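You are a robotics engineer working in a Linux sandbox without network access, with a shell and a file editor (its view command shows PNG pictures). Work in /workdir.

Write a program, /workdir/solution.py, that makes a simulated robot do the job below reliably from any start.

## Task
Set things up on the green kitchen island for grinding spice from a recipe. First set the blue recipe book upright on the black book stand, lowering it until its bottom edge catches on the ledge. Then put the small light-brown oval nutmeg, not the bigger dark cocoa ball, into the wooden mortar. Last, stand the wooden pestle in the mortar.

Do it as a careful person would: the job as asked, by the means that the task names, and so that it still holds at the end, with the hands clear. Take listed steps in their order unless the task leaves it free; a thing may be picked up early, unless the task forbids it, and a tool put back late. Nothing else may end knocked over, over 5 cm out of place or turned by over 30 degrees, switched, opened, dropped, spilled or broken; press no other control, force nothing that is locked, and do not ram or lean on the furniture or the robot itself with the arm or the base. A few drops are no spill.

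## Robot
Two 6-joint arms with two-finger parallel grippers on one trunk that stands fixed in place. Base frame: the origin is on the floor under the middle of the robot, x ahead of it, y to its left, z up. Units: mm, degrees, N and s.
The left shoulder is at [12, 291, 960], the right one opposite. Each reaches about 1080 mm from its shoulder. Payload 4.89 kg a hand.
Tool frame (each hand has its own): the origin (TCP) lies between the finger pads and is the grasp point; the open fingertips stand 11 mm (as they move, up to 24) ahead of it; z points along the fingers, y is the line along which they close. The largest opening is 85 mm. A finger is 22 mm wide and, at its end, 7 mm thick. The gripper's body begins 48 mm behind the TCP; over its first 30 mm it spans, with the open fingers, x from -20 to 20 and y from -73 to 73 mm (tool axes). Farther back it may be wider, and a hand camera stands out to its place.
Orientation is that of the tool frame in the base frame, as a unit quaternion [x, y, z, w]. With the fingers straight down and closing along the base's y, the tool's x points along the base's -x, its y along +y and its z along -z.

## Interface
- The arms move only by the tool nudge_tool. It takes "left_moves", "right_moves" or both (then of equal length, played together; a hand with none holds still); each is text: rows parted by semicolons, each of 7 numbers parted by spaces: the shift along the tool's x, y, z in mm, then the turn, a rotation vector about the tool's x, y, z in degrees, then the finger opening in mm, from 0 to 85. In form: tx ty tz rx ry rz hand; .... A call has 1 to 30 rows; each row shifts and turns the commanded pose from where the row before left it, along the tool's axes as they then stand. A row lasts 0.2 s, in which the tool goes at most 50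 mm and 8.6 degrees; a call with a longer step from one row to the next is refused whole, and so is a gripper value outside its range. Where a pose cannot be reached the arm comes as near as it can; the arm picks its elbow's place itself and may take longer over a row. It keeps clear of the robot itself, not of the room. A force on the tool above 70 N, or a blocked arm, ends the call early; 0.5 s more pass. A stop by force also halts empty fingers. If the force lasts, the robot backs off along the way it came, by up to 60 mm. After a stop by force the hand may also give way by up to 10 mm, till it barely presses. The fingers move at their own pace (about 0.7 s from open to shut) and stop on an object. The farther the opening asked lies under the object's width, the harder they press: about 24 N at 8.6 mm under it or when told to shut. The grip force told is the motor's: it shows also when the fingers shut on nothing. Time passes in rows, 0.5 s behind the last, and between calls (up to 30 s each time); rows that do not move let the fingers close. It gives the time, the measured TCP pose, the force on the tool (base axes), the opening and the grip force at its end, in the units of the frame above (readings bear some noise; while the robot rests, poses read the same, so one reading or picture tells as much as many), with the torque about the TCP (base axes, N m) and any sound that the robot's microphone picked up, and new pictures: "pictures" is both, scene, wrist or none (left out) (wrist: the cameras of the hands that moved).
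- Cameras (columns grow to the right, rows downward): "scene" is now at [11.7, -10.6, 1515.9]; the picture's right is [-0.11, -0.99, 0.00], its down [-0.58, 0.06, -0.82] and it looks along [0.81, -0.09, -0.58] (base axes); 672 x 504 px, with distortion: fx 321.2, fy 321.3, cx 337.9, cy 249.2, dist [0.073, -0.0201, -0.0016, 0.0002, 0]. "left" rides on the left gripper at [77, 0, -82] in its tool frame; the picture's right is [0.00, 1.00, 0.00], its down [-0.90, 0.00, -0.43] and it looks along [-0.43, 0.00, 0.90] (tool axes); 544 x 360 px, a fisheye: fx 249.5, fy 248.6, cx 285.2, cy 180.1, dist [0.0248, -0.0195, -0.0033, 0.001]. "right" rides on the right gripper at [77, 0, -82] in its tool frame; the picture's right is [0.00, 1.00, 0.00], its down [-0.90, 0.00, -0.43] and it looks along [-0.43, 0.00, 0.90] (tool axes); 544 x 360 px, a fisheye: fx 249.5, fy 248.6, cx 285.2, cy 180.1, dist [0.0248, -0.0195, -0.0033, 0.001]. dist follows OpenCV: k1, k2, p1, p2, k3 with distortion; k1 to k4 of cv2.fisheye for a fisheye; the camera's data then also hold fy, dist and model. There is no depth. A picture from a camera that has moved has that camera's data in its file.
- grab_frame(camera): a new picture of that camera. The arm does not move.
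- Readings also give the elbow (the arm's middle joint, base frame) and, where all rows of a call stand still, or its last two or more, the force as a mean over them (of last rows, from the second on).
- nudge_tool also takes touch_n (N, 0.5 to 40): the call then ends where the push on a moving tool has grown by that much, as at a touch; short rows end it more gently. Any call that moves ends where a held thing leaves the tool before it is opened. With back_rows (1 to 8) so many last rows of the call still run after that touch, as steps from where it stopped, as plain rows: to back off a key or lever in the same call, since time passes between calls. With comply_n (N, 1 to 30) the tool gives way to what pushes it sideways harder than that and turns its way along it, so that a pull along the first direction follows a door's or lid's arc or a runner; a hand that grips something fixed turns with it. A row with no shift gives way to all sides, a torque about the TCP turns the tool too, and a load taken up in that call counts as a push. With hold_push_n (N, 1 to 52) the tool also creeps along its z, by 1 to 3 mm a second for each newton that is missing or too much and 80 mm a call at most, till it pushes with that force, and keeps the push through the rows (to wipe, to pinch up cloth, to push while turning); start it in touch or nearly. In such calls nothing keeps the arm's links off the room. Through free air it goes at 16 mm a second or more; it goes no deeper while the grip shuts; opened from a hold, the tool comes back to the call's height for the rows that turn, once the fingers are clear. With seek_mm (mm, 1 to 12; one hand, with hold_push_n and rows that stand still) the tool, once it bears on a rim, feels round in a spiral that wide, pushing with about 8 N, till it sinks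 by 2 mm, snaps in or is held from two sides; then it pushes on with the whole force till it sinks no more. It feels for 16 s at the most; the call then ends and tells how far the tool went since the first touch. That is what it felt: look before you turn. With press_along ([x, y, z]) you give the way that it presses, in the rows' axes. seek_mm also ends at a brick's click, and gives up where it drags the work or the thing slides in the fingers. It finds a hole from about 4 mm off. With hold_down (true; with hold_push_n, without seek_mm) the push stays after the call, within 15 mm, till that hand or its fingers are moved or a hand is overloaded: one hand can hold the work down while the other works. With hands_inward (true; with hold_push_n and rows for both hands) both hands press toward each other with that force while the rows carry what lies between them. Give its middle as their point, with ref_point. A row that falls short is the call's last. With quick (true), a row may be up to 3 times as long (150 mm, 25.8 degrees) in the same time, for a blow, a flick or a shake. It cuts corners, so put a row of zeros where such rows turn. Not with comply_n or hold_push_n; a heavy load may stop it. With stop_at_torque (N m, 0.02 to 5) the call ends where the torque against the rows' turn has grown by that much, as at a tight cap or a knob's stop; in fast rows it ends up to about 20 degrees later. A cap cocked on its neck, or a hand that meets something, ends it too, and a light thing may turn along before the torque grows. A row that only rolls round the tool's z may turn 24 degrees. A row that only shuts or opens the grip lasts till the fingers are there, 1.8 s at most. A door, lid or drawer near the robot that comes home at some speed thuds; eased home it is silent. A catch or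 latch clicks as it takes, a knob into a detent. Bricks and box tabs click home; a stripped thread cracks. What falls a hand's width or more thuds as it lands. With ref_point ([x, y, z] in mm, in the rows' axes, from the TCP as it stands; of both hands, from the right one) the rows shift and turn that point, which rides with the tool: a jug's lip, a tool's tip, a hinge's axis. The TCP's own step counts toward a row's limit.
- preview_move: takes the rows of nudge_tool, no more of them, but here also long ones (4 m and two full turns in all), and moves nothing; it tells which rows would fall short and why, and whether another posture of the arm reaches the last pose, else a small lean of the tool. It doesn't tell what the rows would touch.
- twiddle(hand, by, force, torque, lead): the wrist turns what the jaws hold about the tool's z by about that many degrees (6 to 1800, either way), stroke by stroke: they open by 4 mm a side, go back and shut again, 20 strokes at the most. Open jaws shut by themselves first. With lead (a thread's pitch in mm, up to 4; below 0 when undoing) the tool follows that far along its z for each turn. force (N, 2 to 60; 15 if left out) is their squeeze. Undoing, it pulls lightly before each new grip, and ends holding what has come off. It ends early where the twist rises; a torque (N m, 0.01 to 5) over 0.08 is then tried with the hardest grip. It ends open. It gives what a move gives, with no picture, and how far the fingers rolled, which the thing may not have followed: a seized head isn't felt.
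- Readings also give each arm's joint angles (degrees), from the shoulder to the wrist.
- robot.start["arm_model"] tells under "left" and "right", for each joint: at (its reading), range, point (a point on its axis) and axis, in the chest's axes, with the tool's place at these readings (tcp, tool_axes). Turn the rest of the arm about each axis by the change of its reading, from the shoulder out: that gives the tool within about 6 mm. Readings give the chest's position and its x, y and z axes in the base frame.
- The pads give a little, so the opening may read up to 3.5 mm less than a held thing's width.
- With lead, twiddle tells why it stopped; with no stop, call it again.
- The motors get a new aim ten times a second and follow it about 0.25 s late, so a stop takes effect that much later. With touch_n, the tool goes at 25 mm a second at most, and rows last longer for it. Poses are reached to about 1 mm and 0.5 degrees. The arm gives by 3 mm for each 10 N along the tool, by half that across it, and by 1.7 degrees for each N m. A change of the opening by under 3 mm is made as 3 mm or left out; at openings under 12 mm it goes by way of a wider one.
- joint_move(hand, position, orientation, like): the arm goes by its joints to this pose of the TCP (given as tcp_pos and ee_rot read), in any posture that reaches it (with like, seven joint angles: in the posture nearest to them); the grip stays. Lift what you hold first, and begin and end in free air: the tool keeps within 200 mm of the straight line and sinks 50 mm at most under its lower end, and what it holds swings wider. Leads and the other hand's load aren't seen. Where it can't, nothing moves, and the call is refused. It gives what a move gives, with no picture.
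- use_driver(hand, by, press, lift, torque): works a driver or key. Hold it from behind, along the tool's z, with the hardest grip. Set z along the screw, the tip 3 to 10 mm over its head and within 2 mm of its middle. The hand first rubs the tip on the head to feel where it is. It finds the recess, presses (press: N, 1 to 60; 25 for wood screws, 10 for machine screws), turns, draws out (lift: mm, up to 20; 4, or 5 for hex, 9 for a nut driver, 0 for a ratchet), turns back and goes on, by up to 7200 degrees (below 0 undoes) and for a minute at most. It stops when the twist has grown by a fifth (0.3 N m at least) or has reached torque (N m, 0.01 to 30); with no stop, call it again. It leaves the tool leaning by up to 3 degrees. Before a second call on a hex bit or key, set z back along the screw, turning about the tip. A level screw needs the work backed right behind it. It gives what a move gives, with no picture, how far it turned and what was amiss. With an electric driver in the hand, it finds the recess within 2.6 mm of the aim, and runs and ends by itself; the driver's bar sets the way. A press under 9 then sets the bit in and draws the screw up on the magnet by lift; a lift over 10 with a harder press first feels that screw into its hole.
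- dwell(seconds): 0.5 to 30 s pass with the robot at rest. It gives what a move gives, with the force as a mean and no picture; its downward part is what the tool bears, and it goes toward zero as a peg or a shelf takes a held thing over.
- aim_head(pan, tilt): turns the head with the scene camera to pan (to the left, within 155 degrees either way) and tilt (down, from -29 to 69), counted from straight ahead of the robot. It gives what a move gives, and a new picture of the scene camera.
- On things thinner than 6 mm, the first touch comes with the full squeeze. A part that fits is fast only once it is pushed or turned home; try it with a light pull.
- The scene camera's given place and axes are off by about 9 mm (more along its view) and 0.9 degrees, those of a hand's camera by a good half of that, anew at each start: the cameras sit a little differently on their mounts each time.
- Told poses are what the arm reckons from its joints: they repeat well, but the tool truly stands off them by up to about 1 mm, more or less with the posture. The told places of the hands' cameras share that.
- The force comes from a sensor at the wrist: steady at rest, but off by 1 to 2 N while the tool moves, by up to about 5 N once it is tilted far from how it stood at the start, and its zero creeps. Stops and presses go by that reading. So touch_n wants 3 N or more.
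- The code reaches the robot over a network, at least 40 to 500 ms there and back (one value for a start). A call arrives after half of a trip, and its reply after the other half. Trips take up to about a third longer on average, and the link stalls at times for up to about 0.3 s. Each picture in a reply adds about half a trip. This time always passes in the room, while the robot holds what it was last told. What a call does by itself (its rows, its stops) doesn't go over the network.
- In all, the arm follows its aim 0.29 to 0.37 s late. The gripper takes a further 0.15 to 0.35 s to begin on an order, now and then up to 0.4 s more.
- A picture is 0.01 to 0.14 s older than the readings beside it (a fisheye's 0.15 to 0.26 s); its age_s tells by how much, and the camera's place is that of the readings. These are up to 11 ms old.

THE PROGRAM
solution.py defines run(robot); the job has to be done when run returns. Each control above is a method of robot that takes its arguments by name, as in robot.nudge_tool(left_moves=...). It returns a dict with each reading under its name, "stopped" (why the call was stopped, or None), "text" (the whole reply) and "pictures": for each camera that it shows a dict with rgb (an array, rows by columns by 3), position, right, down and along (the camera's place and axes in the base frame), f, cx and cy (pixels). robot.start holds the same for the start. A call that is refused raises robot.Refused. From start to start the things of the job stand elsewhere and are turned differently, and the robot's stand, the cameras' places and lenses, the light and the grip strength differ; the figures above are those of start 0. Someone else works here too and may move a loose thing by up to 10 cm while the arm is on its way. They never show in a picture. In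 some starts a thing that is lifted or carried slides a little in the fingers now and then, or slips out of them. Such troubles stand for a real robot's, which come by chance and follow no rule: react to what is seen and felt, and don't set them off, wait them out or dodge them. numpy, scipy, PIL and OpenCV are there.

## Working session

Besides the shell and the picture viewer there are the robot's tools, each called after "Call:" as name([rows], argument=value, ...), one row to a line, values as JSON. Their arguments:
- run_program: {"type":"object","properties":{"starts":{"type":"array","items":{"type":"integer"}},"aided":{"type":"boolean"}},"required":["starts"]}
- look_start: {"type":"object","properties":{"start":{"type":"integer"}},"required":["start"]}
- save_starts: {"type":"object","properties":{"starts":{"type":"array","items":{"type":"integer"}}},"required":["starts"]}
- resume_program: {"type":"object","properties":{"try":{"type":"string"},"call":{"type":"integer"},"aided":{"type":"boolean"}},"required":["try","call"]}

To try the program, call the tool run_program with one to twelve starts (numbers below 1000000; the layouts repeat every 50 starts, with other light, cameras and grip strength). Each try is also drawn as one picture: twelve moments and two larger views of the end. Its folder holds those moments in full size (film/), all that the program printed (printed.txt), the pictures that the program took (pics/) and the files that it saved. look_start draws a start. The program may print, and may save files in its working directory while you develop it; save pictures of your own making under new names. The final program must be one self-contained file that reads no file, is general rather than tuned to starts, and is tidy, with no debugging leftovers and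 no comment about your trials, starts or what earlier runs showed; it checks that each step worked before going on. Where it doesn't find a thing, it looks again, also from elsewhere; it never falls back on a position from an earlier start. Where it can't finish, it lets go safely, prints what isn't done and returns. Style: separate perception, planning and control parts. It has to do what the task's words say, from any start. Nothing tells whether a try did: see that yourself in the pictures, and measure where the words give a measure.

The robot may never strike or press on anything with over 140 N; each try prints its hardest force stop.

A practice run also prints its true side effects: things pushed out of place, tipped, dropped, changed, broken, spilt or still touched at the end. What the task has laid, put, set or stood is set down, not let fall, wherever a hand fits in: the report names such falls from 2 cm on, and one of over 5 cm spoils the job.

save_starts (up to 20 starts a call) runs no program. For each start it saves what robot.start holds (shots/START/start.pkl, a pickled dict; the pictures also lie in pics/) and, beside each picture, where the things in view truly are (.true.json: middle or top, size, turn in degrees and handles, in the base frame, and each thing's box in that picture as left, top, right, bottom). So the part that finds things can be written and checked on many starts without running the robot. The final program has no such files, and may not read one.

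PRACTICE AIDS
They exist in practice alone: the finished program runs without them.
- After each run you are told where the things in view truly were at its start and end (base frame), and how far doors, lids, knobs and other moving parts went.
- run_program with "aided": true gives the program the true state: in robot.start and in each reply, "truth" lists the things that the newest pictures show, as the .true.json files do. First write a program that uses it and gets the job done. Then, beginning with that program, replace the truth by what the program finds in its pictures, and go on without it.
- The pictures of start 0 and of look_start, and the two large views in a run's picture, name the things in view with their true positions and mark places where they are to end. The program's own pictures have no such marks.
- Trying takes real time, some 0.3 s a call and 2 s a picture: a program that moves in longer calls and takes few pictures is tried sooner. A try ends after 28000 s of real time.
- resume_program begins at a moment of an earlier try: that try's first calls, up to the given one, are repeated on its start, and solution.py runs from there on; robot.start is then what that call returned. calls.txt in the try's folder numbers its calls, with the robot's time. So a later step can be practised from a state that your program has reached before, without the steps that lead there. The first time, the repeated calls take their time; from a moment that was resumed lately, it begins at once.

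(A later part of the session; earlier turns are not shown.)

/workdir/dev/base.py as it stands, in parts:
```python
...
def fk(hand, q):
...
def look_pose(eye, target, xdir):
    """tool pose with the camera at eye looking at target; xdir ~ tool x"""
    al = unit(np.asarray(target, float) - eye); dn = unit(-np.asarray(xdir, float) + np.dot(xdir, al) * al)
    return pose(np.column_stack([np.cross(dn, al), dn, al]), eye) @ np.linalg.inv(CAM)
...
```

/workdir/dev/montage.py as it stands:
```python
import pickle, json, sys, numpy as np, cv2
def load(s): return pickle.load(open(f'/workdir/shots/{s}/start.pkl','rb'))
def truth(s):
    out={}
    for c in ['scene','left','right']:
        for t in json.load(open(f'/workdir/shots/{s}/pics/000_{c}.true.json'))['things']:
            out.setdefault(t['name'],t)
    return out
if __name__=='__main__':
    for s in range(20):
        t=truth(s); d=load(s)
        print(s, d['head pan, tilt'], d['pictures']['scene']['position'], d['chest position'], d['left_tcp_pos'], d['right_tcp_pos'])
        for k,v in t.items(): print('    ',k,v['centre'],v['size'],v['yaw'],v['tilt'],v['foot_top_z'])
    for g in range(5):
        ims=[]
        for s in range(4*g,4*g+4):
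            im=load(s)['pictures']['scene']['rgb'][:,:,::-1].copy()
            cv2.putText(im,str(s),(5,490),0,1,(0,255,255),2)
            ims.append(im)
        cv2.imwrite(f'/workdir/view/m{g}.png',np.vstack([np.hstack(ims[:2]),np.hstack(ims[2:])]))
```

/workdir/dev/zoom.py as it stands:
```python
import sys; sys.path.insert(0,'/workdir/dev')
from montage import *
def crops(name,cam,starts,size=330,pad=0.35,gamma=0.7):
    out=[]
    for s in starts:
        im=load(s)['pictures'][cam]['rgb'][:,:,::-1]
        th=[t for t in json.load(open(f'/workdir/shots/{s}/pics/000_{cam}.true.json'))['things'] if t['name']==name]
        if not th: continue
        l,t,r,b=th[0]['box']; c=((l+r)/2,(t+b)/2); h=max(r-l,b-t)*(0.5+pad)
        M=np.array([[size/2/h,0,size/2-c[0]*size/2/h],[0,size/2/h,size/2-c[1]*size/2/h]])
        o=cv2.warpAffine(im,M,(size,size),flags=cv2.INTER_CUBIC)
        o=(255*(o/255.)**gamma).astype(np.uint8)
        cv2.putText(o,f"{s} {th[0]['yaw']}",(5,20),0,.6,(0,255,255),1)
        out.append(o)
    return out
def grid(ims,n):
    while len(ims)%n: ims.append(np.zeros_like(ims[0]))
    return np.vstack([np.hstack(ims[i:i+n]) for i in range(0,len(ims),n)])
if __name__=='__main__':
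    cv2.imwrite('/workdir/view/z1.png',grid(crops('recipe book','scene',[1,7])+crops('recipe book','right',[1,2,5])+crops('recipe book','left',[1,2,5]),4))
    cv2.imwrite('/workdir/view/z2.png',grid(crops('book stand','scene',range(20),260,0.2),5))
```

View /workdir/view/a.png

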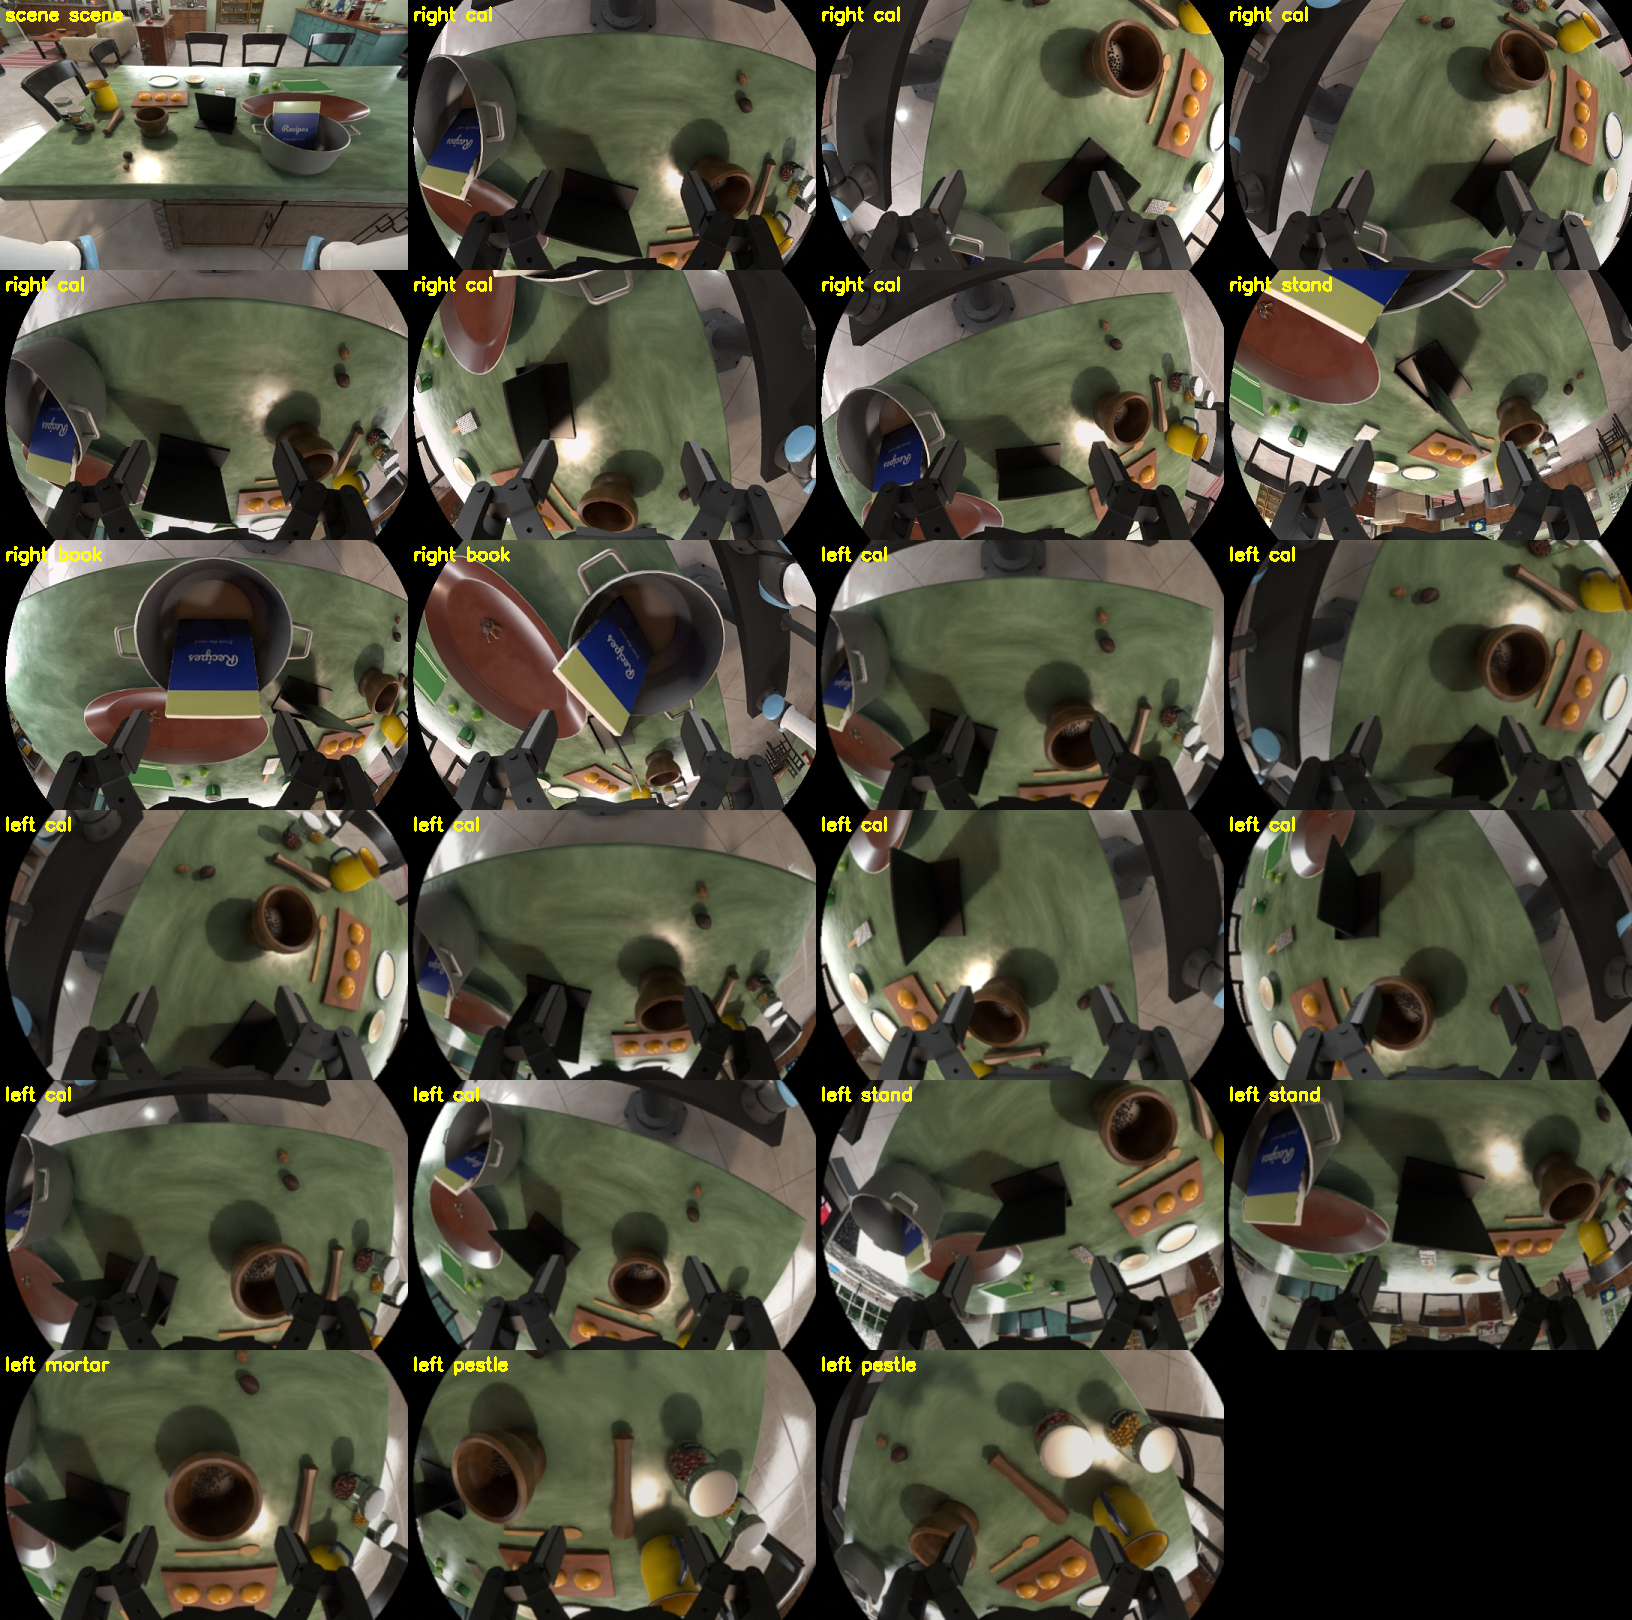

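View /workdir/view/b.png

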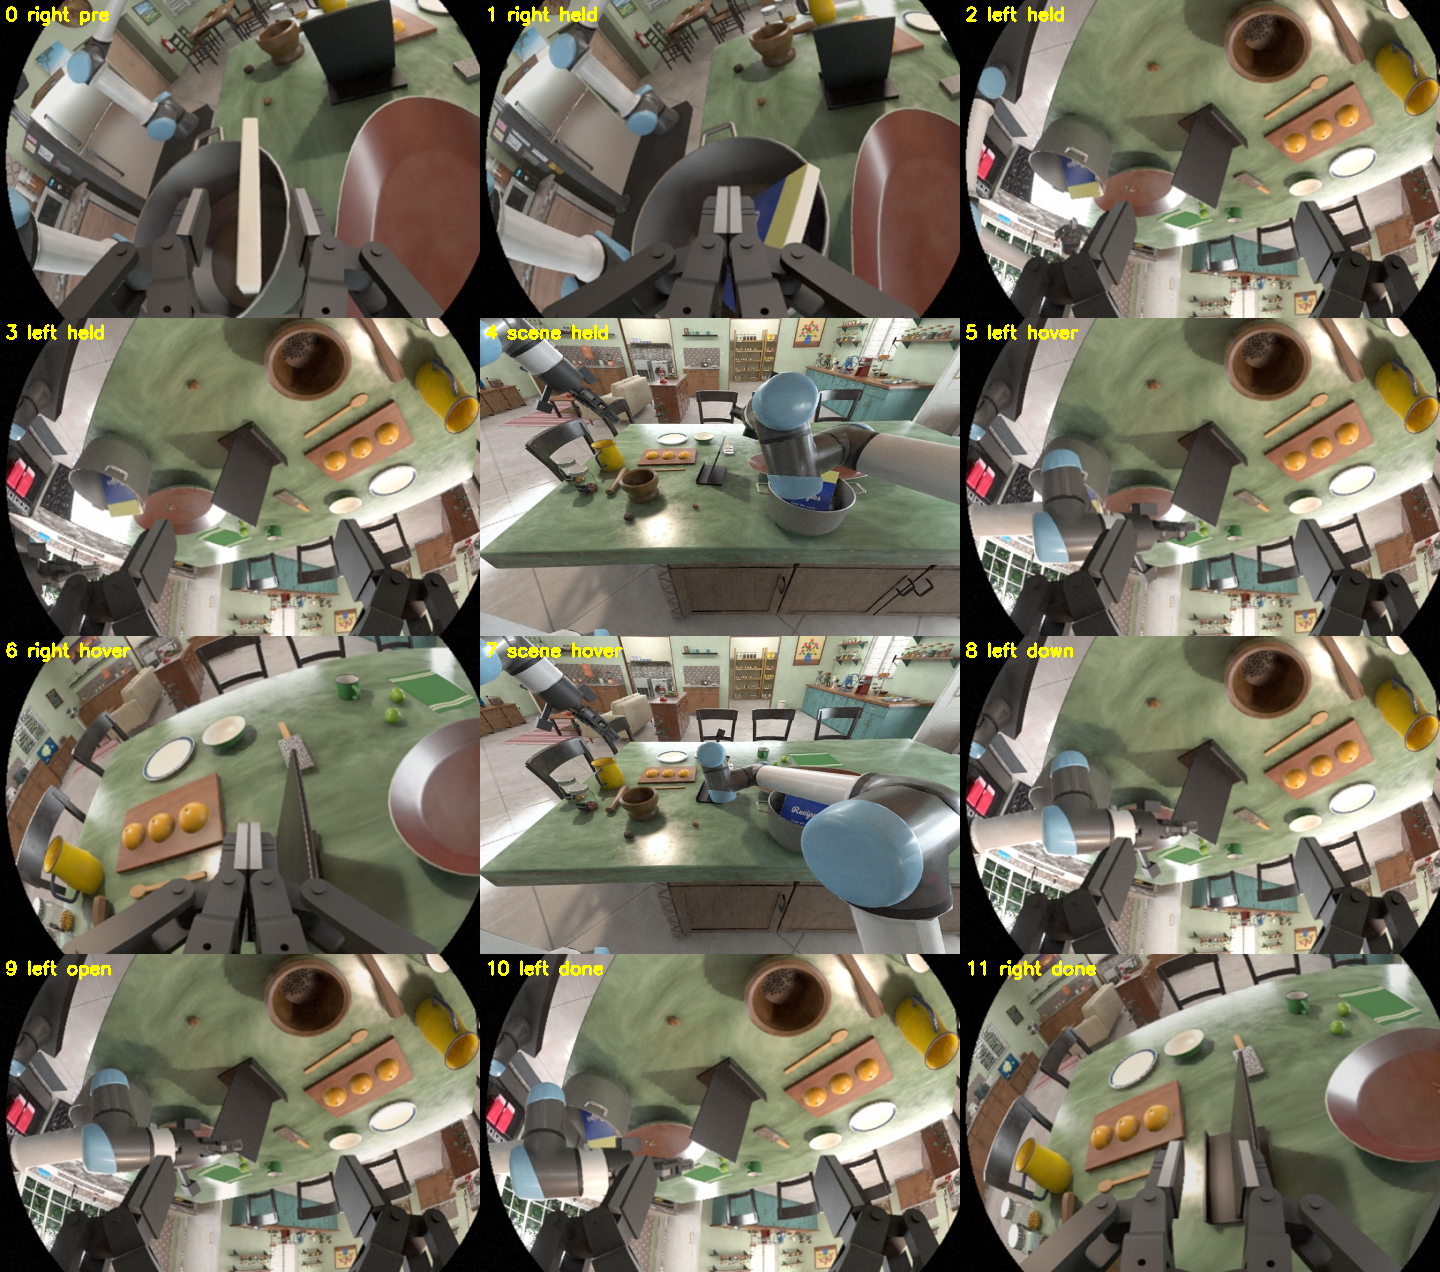

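```bash
mkdir -p /workdir/src && cd /workdir && cat > src/10_geometry.py <<'E'
import itertools
import math
from dataclasses import dataclass

import cv2
import numpy as np
from scipy import ndimage
from scipy.spatial import ConvexHull
from scipy.spatial.transform import Rotation

# =============================================================================
# Geometry (mm and degrees; a pose is a 4 x 4 matrix, or a stack of them)
# =============================================================================

X, Y, Z = np.eye(3)
TABLE = 940.0


def norm(v):
    return np.linalg.norm(v, axis=-1)


def unit(v):
    v = np.asarray(v, float)
    return v / np.maximum(norm(v), 1e-9)[..., None]


def dot(a, b):
    return np.sum(a * b, axis=-1)


def angle(a, b):
    return np.degrees(np.arccos(np.clip(dot(unit(a), unit(b)), -1, 1)))


def heading(degrees):
    return np.array([math.cos(math.radians(degrees)), math.sin(math.radians(degrees)), 0.0])


def pose(axes=np.eye(3), at=(0, 0, 0)):
    axes, at = np.asarray(axes, float), np.asarray(at, float)
    result = np.zeros(np.broadcast_shapes(axes.shape[:-2], at.shape[:-1]) + (4, 4))
    result[..., :3, :3], result[..., :3, 3], result[..., 3, 3] = axes, at, 1
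    return result


def shift(*offset):
    return pose(at=np.hstack(offset))


def turn(axis, degrees, about=(0, 0, 0)):
    axes = Rotation.from_rotvec(unit(axis) * degrees, degrees=True).as_matrix()
    return pose(axes, np.asarray(about, float) - axes @ about)


def frame(z, x, at=(0, 0, 0)):
    """The pose with this z axis whose x axis lies nearest to the given one."""
    z = unit(z)
    x = unit(x - dot(x, z)[..., None] * z)
    return pose(np.stack(np.broadcast_arrays(x, np.cross(z, x), z), axis=-1), at)


def inverse(placed):
    return np.linalg.inv(placed)


def apply(placed, points):
    """Points of a frame, in the frame's parent."""
    points = np.asarray(points, float)
    origin = placed[..., :3, 3] if points.ndim == 1 else placed[..., None, :3, 3]
    return points @ np.swapaxes(placed[..., :3, :3], -1, -2) + origin


def twist(six):
    """The pose for a shift and a rotation vector."""
    return pose(Rotation.from_rotvec(six[3:], degrees=True).as_matrix(), six[:3])


def difference(a, b):
    """The shift and rotation vector that lead from pose a to pose b, in a's axes."""
    step = inverse(a) @ b
    return np.r_[step[:3, 3], Rotation.from_matrix(step[:3, :3]).as_rotvec(degrees=True)]


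def line(a, b, step):
    """Poses on the straight way from a (left out) to b, at most step mm apart."""
    six = difference(a, b)
    count = max(1, math.ceil(max(norm(six[:3]), 6 * norm(six[3:])) / step))
    return np.array([a @ twist(six * i / count) for i in range(1, count + 1)])


def lattice(*axes):
    return np.stack(np.meshgrid(*axes, indexing='ij'), axis=-1).astype(float)


def balls(centres, radius):
    """Rows of x, y, z and radius."""
    centres = np.asarray(centres, float).reshape(-1, 3)
    return np.c_[centres, np.broadcast_to(radius, len(centres))]


def carried(placed, spheres):
    centres = apply(placed, spheres[:, :3])
    return np.concatenate([centres, np.broadcast_to(spheres[:, 3:], centres[..., :1].shape)], -1)


E
cat > src/20_robot.py <<'E'
# =============================================================================
# Model of the robot
# =============================================================================

CAMERA = frame([-0.4322, 0, 0.9018], Y, [77, 0, -82])
OPEN = 85.0


def fingertip(gap):
    """How far the fingertips stand ahead of the TCP at this opening."""
    return math.sqrt(57.5 ** 2 - (gap / 2 - 5.5) ** 2) - 33


def gripper_balls(gap):
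    """Fingers, palm and camera in the tool frame."""
    half, tip = gap / 2, fingertip(gap)
    swing = math.atan2(37, 44) - math.asin((half - 5.5) / 57.5)
    inner, outer = np.array([half + 7.7, tip - 44.5]), np.array([half + 25.7, tip - 51])
    knuckle = np.array([30.6, -83.5]) + turn(Z, math.degrees(swing))[:2, :2] @ [31.5, -4.1]

    def link(a, b, count, across, radius):
        return balls([(x, *p) for p in np.linspace(a, b, count) for x in across], radius)

    finger = np.vstack([
        link((half + 3.5, tip - 3.5), (half + 3.5, tip - 34), 5, (-7.5, 0, 7.5), 3.8),
        link((half + 6, tip - 30), inner, 2, (-6, 6), 6),
        link(inner, outer, 3, (-7, 7), 7),
        link(outer, knuckle, 5, (-5, 5), 7.5),
        link(inner, (13.2, -77.5), 5, (-12, 12), 7.5),
        link(knuckle, (30.6, -83.5), 3, (-5, 5), 9)])
    return np.vstack([
        finger, finger * [1, -1, 1, 1],
        balls([(0, y, -68) for y in (-17, 0, 17)], 21),
        balls([(0, 0, z) for z in (-100, -125, -150)], 39),
        balls([(82, 0, -102), (50, 0, -112)], 25)])


class Arm:
    """Kinematics of one arm; a posture holds the angles of its six moving joints."""

    LOW = np.array([-165, -90, 7, -60, 14, -172])
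    HIGH = np.array([165, 105, 158, 265, 166, 172])
    LINKS = ((1, 2, 8, 55), (2, 3, 3, 64), (3, 4, 10, 44), (4, 5, 4, 46), (5, 6, 3, 46), (6, 7, 3, 42))

    def __init__(self, side):
        self.side = side
        self.base = np.array([60.0, 420.0 * side, 960.0])

    def _chain(self, postures):
        pan, lift, elbow, pitch, yaw, roll = np.moveaxis(np.radians(postures), -1, 0)[..., None]
        ahead = X * np.cos(pan) - Y * self.side * np.sin(pan)
        inward = -self.side * np.cross(Z, ahead)
        slope = lift + elbow - pitch
        out = ahead * np.cos(slope) - Z * np.sin(slope)
        z = inward * np.cos(yaw) - (ahead * np.sin(slope) + Z * np.cos(slope)) * np.sin(yaw)
        x = -out * np.cos(roll) + self.side * np.cross(z, out) * np.sin(roll)
        steps = [self.base + 0 * z, 138 * inward, 425 * (ahead * np.sin(lift) + Z * np.cos(lift)),
                 -131 * inward, 392 * (ahead * np.sin(lift + elbow) + Z * np.cos(lift + elbow)),
                 127 * inward, 100 * out, 70 * z, 172 * z]
        joints = np.cumsum(steps, axis=0)
        return joints, frame(z, x, joints[-1])

    def tool(self, postures):
        return self._chain(postures)[1]

    def balls(self, postures, hand):
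        """The links, followed by the balls that ride on the tool."""
        joints, tool = self._chain(postures)
        centres = [np.linspace(joints[a], joints[b], count, axis=-2) for a, b, count, _ in self.LINKS]
        centres += [(joints[b] + 20 * unit(joints[b] - joints[a]))[..., None, :] for a, b in ((5, 4), (4, 5), (7, 6))]
        radii = np.concatenate([[radius] * count for _, _, count, radius in self.LINKS] + [[46] * 3])
        centres = np.concatenate(centres, axis=-2)
        links = np.concatenate([centres, np.broadcast_to(radii[:, None], centres[..., :1].shape)], -1)
        return np.concatenate([links, carried(tool, hand)], axis=-2)

    def solve(self, tools):
        """Postures for tool poses; NaN where a pose is out of reach."""
        x, z = tools[..., :3, 0], tools[..., :3, 2]
        wrist = tools[..., :3, 3] - 242 * z - self.base
        with np.errstate(invalid='ignore'):
            bearing = np.arctan2(wrist[..., 1], wrist[..., 0]) + self.side * np.arcsin(134 / norm(wrist[..., :2]))
            ahead = X * np.cos(bearing)[..., None] + Y * np.sin(bearing)[..., None]
            yaw = np.arccos(np.clip(-self.side * dot(z, np.cross(Z, ahead)), -1, 1))
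            slope = np.arctan2(-dot(z, ahead), -z[..., 2])
            out = ahead * np.cos(slope)[..., None] - Z * np.sin(slope)[..., None]
            far, high = dot(wrist - 100 * out, ahead), (wrist - 100 * out)[..., 2]
            elbow = np.arccos((far ** 2 + high ** 2 - 425 ** 2 - 392 ** 2) / (2 * 425 * 392))
            lift = np.arctan2(far, high) - np.arctan2(392 * np.sin(elbow), 425 + 392 * np.cos(elbow))
            roll = np.arctan2(self.side * dot(z, np.cross(out, x)), -dot(out, x))
            pitch = (lift + elbow - slope + 1.3) % (2 * math.pi) - 1.3
        postures = np.degrees(np.stack([-self.side * bearing, lift, elbow, pitch, yaw, roll], axis=-1))
        inside = np.all((postures >= self.LOW) & (postures <= self.HIGH), axis=-1)
        return np.where(inside[..., None], postures, np.nan)


def looking(eye, target, up):
    """The tool pose whose camera looks from eye at target, with this side up in the picture."""
    along = unit(np.asarray(target, float) - eye)
    return frame(along, np.cross(along, up), eye) @ inverse(CAMERA)


E
cat src/10_geometry.py src/20_robot.py > /tmp/k.py; cat >> /tmp/k.py <<'E'
import sys; sys.path.insert(0,'/workdir/dev')
import base
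rng=np.random.default_rng(0)
for name,s in (('left',1),('right',-1)):
    a=Arm(s); q=rng.uniform([-60,-30,20,0,20,-170],[60,60,120,200,160,170],(5,6))
    T=a.tool(q); print(abs(T-np.array([base.fk(name,np.insert(x,2,0)) for x in q])).max(), np.nanmax(abs(a.solve(T)-q)), a.balls(q,gripper_balls(30)).shape, a.balls(q[0],gripper_balls(30)).shape)
print(abs(looking(np.array([400,100,1400.]),[700,0,940],-X)-base.look_pose(np.array([400,100,1400.]),[700,0,940],-X)).max())
a=Arm(1)
for eye,t,up in [((430,400,1420),(850,250),(-1,.3,0)),((720,470,1400),(740,430),(0.2,-1,0)),((780,150,1400),(770,150),(.6,-1,0)),((470,110,1380),(600,110),(.1,-1,0)),((560,300,1340),(600,300),(-.7,-1,0))]:
    T=looking(np.array(eye,float),[*t,940],np.array(up,float)); print(T[:3,3].round(),a.solve(T).round())
print(gripper_balls(20)[:,1].max(),gripper_balls(85)[:,1].max(),fingertip(85),fingertip(20))
E
python3 /tmp/k.py
```

```text
2.2737367544323206e-13 1.6697754290362354e-13 (5, 144, 4) (144, 4)
1.1368683772161603e-13 7.815970093361102e-14 (5, 144, 4) (144, 4)
0.001729326064378256
[ 523.  369. 1365.] [-17.  -9.  69.  74.  78. -32.]
[ 718.  494. 1290.] [-29.  27.  36.  54.  60.  70.]
[ 760.  179. 1293.] [  2.  28.  39.  80.  69. 125.]
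[ 497.  144. 1276.] [  6. -13.  93. 101.  67. 102.]
[ 590.  328. 1235.] [-13.  10.  64.  60.  72.  39.]
58.60666042526995 68.2 11.014202253363628 24.323642591866054
```

```bash
cd /workdir && ls src && cat > dev/x6.py <<'E'
import pickle
SURVEY = [((430, 400, 1420), (850, 250), (-1, 0.3, 0)), ((560, 300, 1380), (640, 300), (-0.7, -1, 0)),
          ((730, 470, 1400), (740, 430), (0.2, -1, 0)), ((800, 170, 1400), (790, 170), (0.6, -1, 0)),
          ((470, 110, 1380), (600, 110), (0.1, -1, 0))]
def run(robot):
    last = dict(robot.start); shots = []; truth = {}
    def note(r):
        last.update(r)
        for t in r.get('truth', []) or []: truth[t['name']] = t
        return r
    note(robot.start)
    tool = lambda h: pose(Rotation.from_quat(last[h + '_ee_rot']).as_matrix(), last[h + '_tcp_pos'])
    joints = lambda h: np.delete(last[h + '_joint angles'], 2)
    arms = {'left': Arm(1), 'right': Arm(-1)}
    def go(h, T, **kw):
        a = arms[h]; q0, q1 = a.solve(tool(h)), a.solve(T)
        n = 2
        while True:
            P = np.concatenate([tool(h)[None], a.tool(np.linspace(q0, q1, n)[1:])]); D = np.array([difference(p, q) for p, q in zip(P, P[1:])])
            if norm(D[:, :3]).max() < 45 and norm(D[:, 3:]).max() < 8: break
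            n += 1
        rows = [' '.join('%.3f' % v for v in [*d, 85]) for d in D]
        for i in range(0, len(rows), 30):
            r = note(robot.nudge_tool(**{h + '_moves': ';'.join(rows[i:i + 30])}))
            if r['stopped']: print('stopped', r['stopped'])
    def keep(c, p):
        shots.append(dict(p, cam=c, tool={h: tool(h) for h in arms}, joints={h: joints(h) for h in arms}, truth=dict(truth)))
    for c, p in robot.start['pictures'].items(): keep(c, p)
    park = lambda h: frame(-Z, -X, [400, 450 * arms[h].side, 1350])
    go('left', park('left'))
    for h in ('right', 'left'):
        m = np.array([1, arms[h].side, 1])
        for eye, t, up in SURVEY:
            go(h, looking(eye * m, [*t, TABLE] * m, up * m)); keep(h, note(robot.grab_frame(camera=h))['pictures'][h])
        go(h, park(h))
    keep('scene', note(robot.aim_head(pan=0, tilt=40))['pictures']['scene'])
    pickle.dump(shots, open('shots.pkl', 'wb'))
    for k, v in shots[0]['truth'].items():
        if v['centre'] != truth[k]['centre']: print('moved', k, v['centre'], truth[k]['centre'], v['yaw'], truth[k]['yaw'], [s['truth'][k]['centre'] != v['centre'] for s in shots].index(True))
    print('t', last['t'])
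E
cat src/10_geometry.py src/20_robot.py dev/x6.py > solution.py
```

```text
10_geometry.py
20_robot.py
```

Call:
run_program(starts=[0,1,2,3,4,5,6,7,8,9,10,11], aided=true)

```text
start 0: the program ran to its end; ended at 42 s after 24 calls; force stops 0; side effects: none; picture: runs/008_start0/film.png
truly, at the start (base frame, mm): recipe book middle [638.0, -390.0, 1048.0], turned -90.0 degrees; book stand middle [843.0, -108.0, 1041.0], turned -101.0 degrees; nutmeg middle [558.0, -122.0, 950.0], turned 120.0 degrees; wooden mortar middle [735.0, 166.0, 993.0], turned 107.0 degrees; pestle middle [809.0, 364.0, 961.0], turned -180.0 degrees
truly, at the end (base frame, mm): recipe book middle [638.0, -390.0, 1048.0], turned -90.0 degrees; book stand middle [843.0, -108.0, 1041.0], turned -101.0 degrees; nutmeg middle [558.0, -122.0, 950.0], turned 120.0 degrees; wooden mortar middle [735.0, 166.0, 993.0], turned 107.0 degrees; pestle middle [809.0, 364.0, 961.0], turned -180.0 degrees; soup pot middle [580.0, -390.0, 1020.0], turned 90.0 degrees
t 41.6

start 1: the program ran to its end; ended at 38 s after 24 calls; force stops 0; side effects: none; picture: runs/008_start1/film.png
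truly, at the start (base frame, mm): recipe book middle [638.0, -340.0, 1048.0], turned -90.0 degrees; book stand middle [848.0, 0.0, 1041.0], turned -155.0 degrees; nutmeg middle [613.0, -27.0, 950.0], turned -88.0 degrees; wooden mortar middle [742.0, 206.0, 993.0], turned 90.0 degrees; pestle middle [809.0, 413.0, 961.0], turned -180.0 degrees
truly, at the end (base frame, mm): recipe book middle [638.0, -340.0, 1048.0], turned -90.0 degrees; book stand middle [848.0, 0.0, 1041.0], turned -155.0 degrees; nutmeg middle [613.0, -27.0, 950.0], turned -88.0 degrees; wooden mortar middle [742.0, 206.0, 993.0], turned 90.0 degrees; pestle middle [809.0, 413.0, 961.0], turned -180.0 degrees; soup pot middle [580.0, -340.0, 1020.0], turned 90.0 degrees
t 37.7

start 2: the program ran to its end; ended at 40 s after 24 calls; force stops 0; side effects: none; picture: runs/008_start2/film.png
truly, at the start (base frame, mm): recipe book middle [638.0, -390.0, 1048.0], turned -90.0 degrees; book stand middle [696.0, -73.0, 1041.0], turned -49.0 degrees; nutmeg middle [510.0, 307.0, 950.0], turned 47.0 degrees; wooden mortar middle [768.0, 196.0, 993.0], turned 57.0 degrees; pestle middle [809.0, 363.0, 961.0], turned -180.0 degrees
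truly, at the end (base frame, mm): recipe book middle [638.0, -390.0, 1048.0], turned -90.0 degrees; book stand middle [696.0, -73.0, 1041.0], turned -49.0 degrees; nutmeg middle [510.0, 307.0, 950.0], turned 47.0 degrees; wooden mortar middle [768.0, 196.0, 993.0], turned 57.0 degrees; pestle middle [809.0, 363.0, 961.0], turned -180.0 degrees; soup pot middle [580.0, -390.0, 1020.0], turned 90.0 degrees
t 40.1

start 3: the program ran to its end; ended at 39 s after 24 calls; force stops 0; side effects: none; picture: runs/008_start3/film.png
truly, at the start (base frame, mm): recipe book middle [638.0, -340.0, 1048.0], turned -90.0 degrees; book stand middle [725.0, -18.0, 1041.0], turned -100.0 degrees; nutmeg middle [494.0, 337.0, 950.0], turned 81.0 degrees; wooden mortar middle [701.0, 231.0, 993.0], turned -143.0 degrees; pestle middle [809.0, 414.0, 961.0], turned -180.0 degrees
truly, at the end (base frame, mm): recipe book middle [638.0, -340.0, 1048.0], turned -90.0 degrees; book stand middle [725.0, -18.0, 1041.0], turned -100.0 degrees; nutmeg middle [494.0, 337.0, 950.0], turned 81.0 degrees; wooden mortar middle [701.0, 231.0, 993.0], turned -143.0 degrees; pestle middle [809.0, 414.0, 961.0], turned -180.0 degrees; soup pot middle [580.0, -340.0, 1020.0], turned 90.0 degrees
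t 39.2

start 4: the program ran to its end; ended at 36 s after 24 calls; force stops 0; side effects: none; picture: runs/008_start4/film.png
truly, at the start (base frame, mm): recipe book middle [688.0, -340.0, 1048.0], turned -90.0 degrees; book stand middle [879.0, -11.0, 1041.0], turned 32.0 degrees; nutmeg middle [705.0, 169.0, 950.0], turned -143.0 degrees; wooden mortar middle [839.0, 262.0, 993.0], turned 66.0 degrees; pestle middle [859.0, 413.0, 961.0], turned -180.0 degrees
truly, at the end (base frame, mm): recipe book middle [688.0, -340.0, 1048.0], turned -90.0 degrees; book stand middle [879.0, -11.0, 1041.0], turned 32.0 degrees; nutmeg middle [705.0, 169.0, 950.0], turned -143.0 degrees; wooden mortar middle [839.0, 262.0, 993.0], turned 66.0 degrees; pestle middle [859.0, 413.0, 961.0], turned -180.0 degrees; soup pot middle [630.0, -340.0, 1020.0], turned 90.0 degrees
t 36.1

start 5: the program ran to its end; ended at 45 s after 24 calls; force stops 0; side effects: none; picture: runs/008_start5/film.png
truly, at the start (base frame, mm): recipe book middle [638.0, -340.0, 1048.0], turned -90.0 degrees; book stand middle [770.0, 17.0, 1041.0], turned 161.0 degrees; nutmeg middle [582.0, 102.0, 950.0], turned -62.0 degrees; wooden mortar middle [811.0, 269.0, 993.0], turned 5.0 degrees; pestle middle [809.0, 414.0, 961.0], turned -180.0 degrees
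truly, at the end (base frame, mm): recipe book middle [638.0, -340.0, 1048.0], turned -90.0 degrees; book stand middle [770.0, 17.0, 1041.0], turned 161.0 degrees; nutmeg middle [582.0, 102.0, 950.0], turned -62.0 degrees; wooden mortar middle [811.0, 269.0, 993.0], turned 5.0 degrees; pestle middle [809.0, 414.0, 961.0], turned -180.0 degrees; soup pot middle [580.0, -340.0, 1020.0], turned 90.0 degrees
t 44.1

start 6: the program ran to its end; ended at 38 s after 24 calls; force stops 0; side effects: none; picture: runs/008_start6/film.png
truly, at the start (base frame, mm): recipe book middle [638.0, -340.0, 1048.0], turned -90.0 degrees; book stand middle [762.0, -51.0, 1041.0], turned -30.0 degrees; nutmeg middle [444.0, 134.0, 950.0], turned -101.0 degrees; wooden mortar middle [702.0, 277.0, 993.0], turned 98.0 degrees; pestle middle [809.0, 413.0, 961.0], turned -180.0 degrees
truly, at the end (base frame, mm): recipe book middle [638.0, -340.0, 1048.0], turned -90.0 degrees; book stand middle [762.0, -51.0, 1041.0], turned -30.0 degrees; nutmeg middle [444.0, 134.0, 950.0], turned -101.0 degrees; wooden mortar middle [702.0, 277.0, 993.0], turned 98.0 degrees; pestle middle [809.0, 413.0, 961.0], turned -180.0 degrees; soup pot middle [580.0, -340.0, 1020.0], turned 90.0 degrees
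t 38.2

start 7: the program ran to its end; ended at 39 s after 24 calls; force stops 0; side effects: none; picture: runs/008_start7/film.png
truly, at the start (base frame, mm): recipe book middle [688.0, -290.0, 1048.0], turned -90.0 degrees; book stand middle [853.0, 61.0, 1041.0], turned -37.0 degrees; nutmeg middle [689.0, 247.0, 950.0], turned 44.0 degrees; wooden mortar middle [848.0, 285.0, 993.0], turned -73.0 degrees; pestle middle [859.0, 463.0, 961.0], turned -180.0 degrees
truly, at the end (base frame, mm): recipe book middle [688.0, -290.0, 1048.0], turned -90.0 degrees; book stand middle [853.0, 61.0, 1041.0], turned -37.0 degrees; nutmeg middle [689.0, 247.0, 950.0], turned 44.0 degrees; wooden mortar middle [848.0, 285.0, 993.0], turned -73.0 degrees; pestle middle [859.0, 463.0, 961.0], turned -180.0 degrees; soup pot middle [630.0, -290.0, 1020.0], turned 90.0 degrees
t 38.3

start 8: the program ran to its end; ended at 40 s after 24 calls; force stops 0; side effects: none; picture: runs/008_start8/film.png
truly, at the start (base frame, mm): recipe book middle [638.0, -340.0, 1048.0], turned -90.0 degrees; book stand middle [786.0, 18.0, 1041.0], turned 14.0 degrees; nutmeg middle [446.0, 116.0, 950.0], turned -125.0 degrees; wooden mortar middle [756.0, 247.0, 993.0], turned -69.0 degrees; pestle middle [809.0, 414.0, 961.0], turned -180.0 degrees
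truly, at the end (base frame, mm): recipe book middle [638.0, -340.0, 1048.0], turned -90.0 degrees; book stand middle [786.0, 18.0, 1041.0], turned 14.0 degrees; nutmeg middle [446.0, 116.0, 950.0], turned -125.0 degrees; wooden mortar middle [756.0, 247.0, 993.0], turned -69.0 degrees; pestle middle [809.0, 414.0, 961.0], turned -180.0 degrees; soup pot middle [580.0, -340.0, 1020.0], turned 90.0 degrees
t 39.8

start 9: the program ran to its end; ended at 39 s after 24 calls; force stops 0; side effects: none; picture: runs/008_start9/film.png
truly, at the start (base frame, mm): recipe book middle [688.0, -340.0, 1048.0], turned -90.0 degrees; book stand middle [846.0, 3.0, 1041.0], turned 33.0 degrees; nutmeg middle [704.0, 375.0, 950.0], turned -54.0 degrees; wooden mortar middle [844.0, 297.0, 993.0], turned -91.0 degrees; pestle middle [859.0, 413.0, 961.0], turned -180.0 degrees
truly, at the end (base frame, mm): recipe book middle [688.0, -340.0, 1048.0], turned -90.0 degrees; book stand middle [846.0, 3.0, 1041.0], turned 33.0 degrees; nutmeg middle [704.0, 375.0, 950.0], turned -54.0 degrees; wooden mortar middle [844.0, 297.0, 993.0], turned -91.0 degrees; pestle middle [859.0, 413.0, 961.0], turned -180.0 degrees; soup pot middle [630.0, -340.0, 1020.0], turned 90.0 degrees
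t 38.8

start 10: the program ran to its end; ended at 34 s after 24 calls; force stops 0; side effects: none; picture: runs/008_start10/film.png
truly, at the start (base frame, mm): recipe book middle [588.0, -340.0, 1048.0], turned -90.0 degrees; book stand middle [796.0, -70.0, 1041.0], turned 5.0 degrees; nutmeg middle [577.0, -48.0, 950.0], turned 73.0 degrees; wooden mortar middle [676.0, 201.0, 993.0], turned 41.0 degrees; pestle middle [759.0, 414.0, 961.0], turned -180.0 degrees
truly, at the end (base frame, mm): recipe book middle [588.0, -340.0, 1048.0], turned -90.0 degrees; book stand middle [796.0, -70.0, 1041.0], turned 5.0 degrees; nutmeg middle [577.0, -48.0, 950.0], turned 73.0 degrees; wooden mortar middle [676.0, 201.0, 993.0], turned 41.0 degrees; pestle middle [759.0, 414.0, 961.0], turned -180.0 degrees; soup pot middle [530.0, -340.0, 1020.0], turned 90.0 degrees; lid middle [710.0, 520.0, 1052.0], turned -100.0 degrees; cocoa ball middle [520.0, 280.0, 956.0], turned 90.0 degrees
t 34.0

start 11: the program ran to its end; ended at 43 s after 24 calls; force stops 0; side effects: none; picture: runs/008_start11/film.png
truly, at the start (base frame, mm): recipe book middle [688.0, -290.0, 1048.0], turned -90.0 degrees; book stand middle [850.0, 50.0, 1041.0], turned 168.0 degrees; nutmeg middle [626.0, 5.0, 950.0], turned 49.0 degrees; wooden mortar middle [831.0, 278.0, 993.0], turned 73.0 degrees; pestle middle [859.0, 464.0, 961.0], turned -180.0 degrees
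truly, at the end (base frame, mm): recipe book middle [688.0, -290.0, 1048.0], turned -90.0 degrees; book stand middle [850.0, 50.0, 1041.0], turned 168.0 degrees; nutmeg middle [626.0, 5.0, 950.0], turned 49.0 degrees; wooden mortar middle [831.0, 278.0, 993.0], turned 73.0 degrees; pestle middle [859.0, 464.0, 961.0], turned -180.0 degrees; soup pot middle [630.0, -290.0, 1020.0], turned 90.0 degrees
t 42.9
```

```bash
cd /workdir && python3 - <<'E'
import sys; sys.path.insert(0,'dev')
from zoom import *
ims=[]
for s in (2,):
    for p in pickle.load(open(f'runs/008_start{s}/shots.pkl','rb'))[3:]:
        ims.append(cv2.resize(p['rgb'][:,:,::-1],(490,324),interpolation=cv2.INTER_AREA))
cv2.imwrite('view/a.png',grid(ims,3))
E
```

```text
(no output)
```

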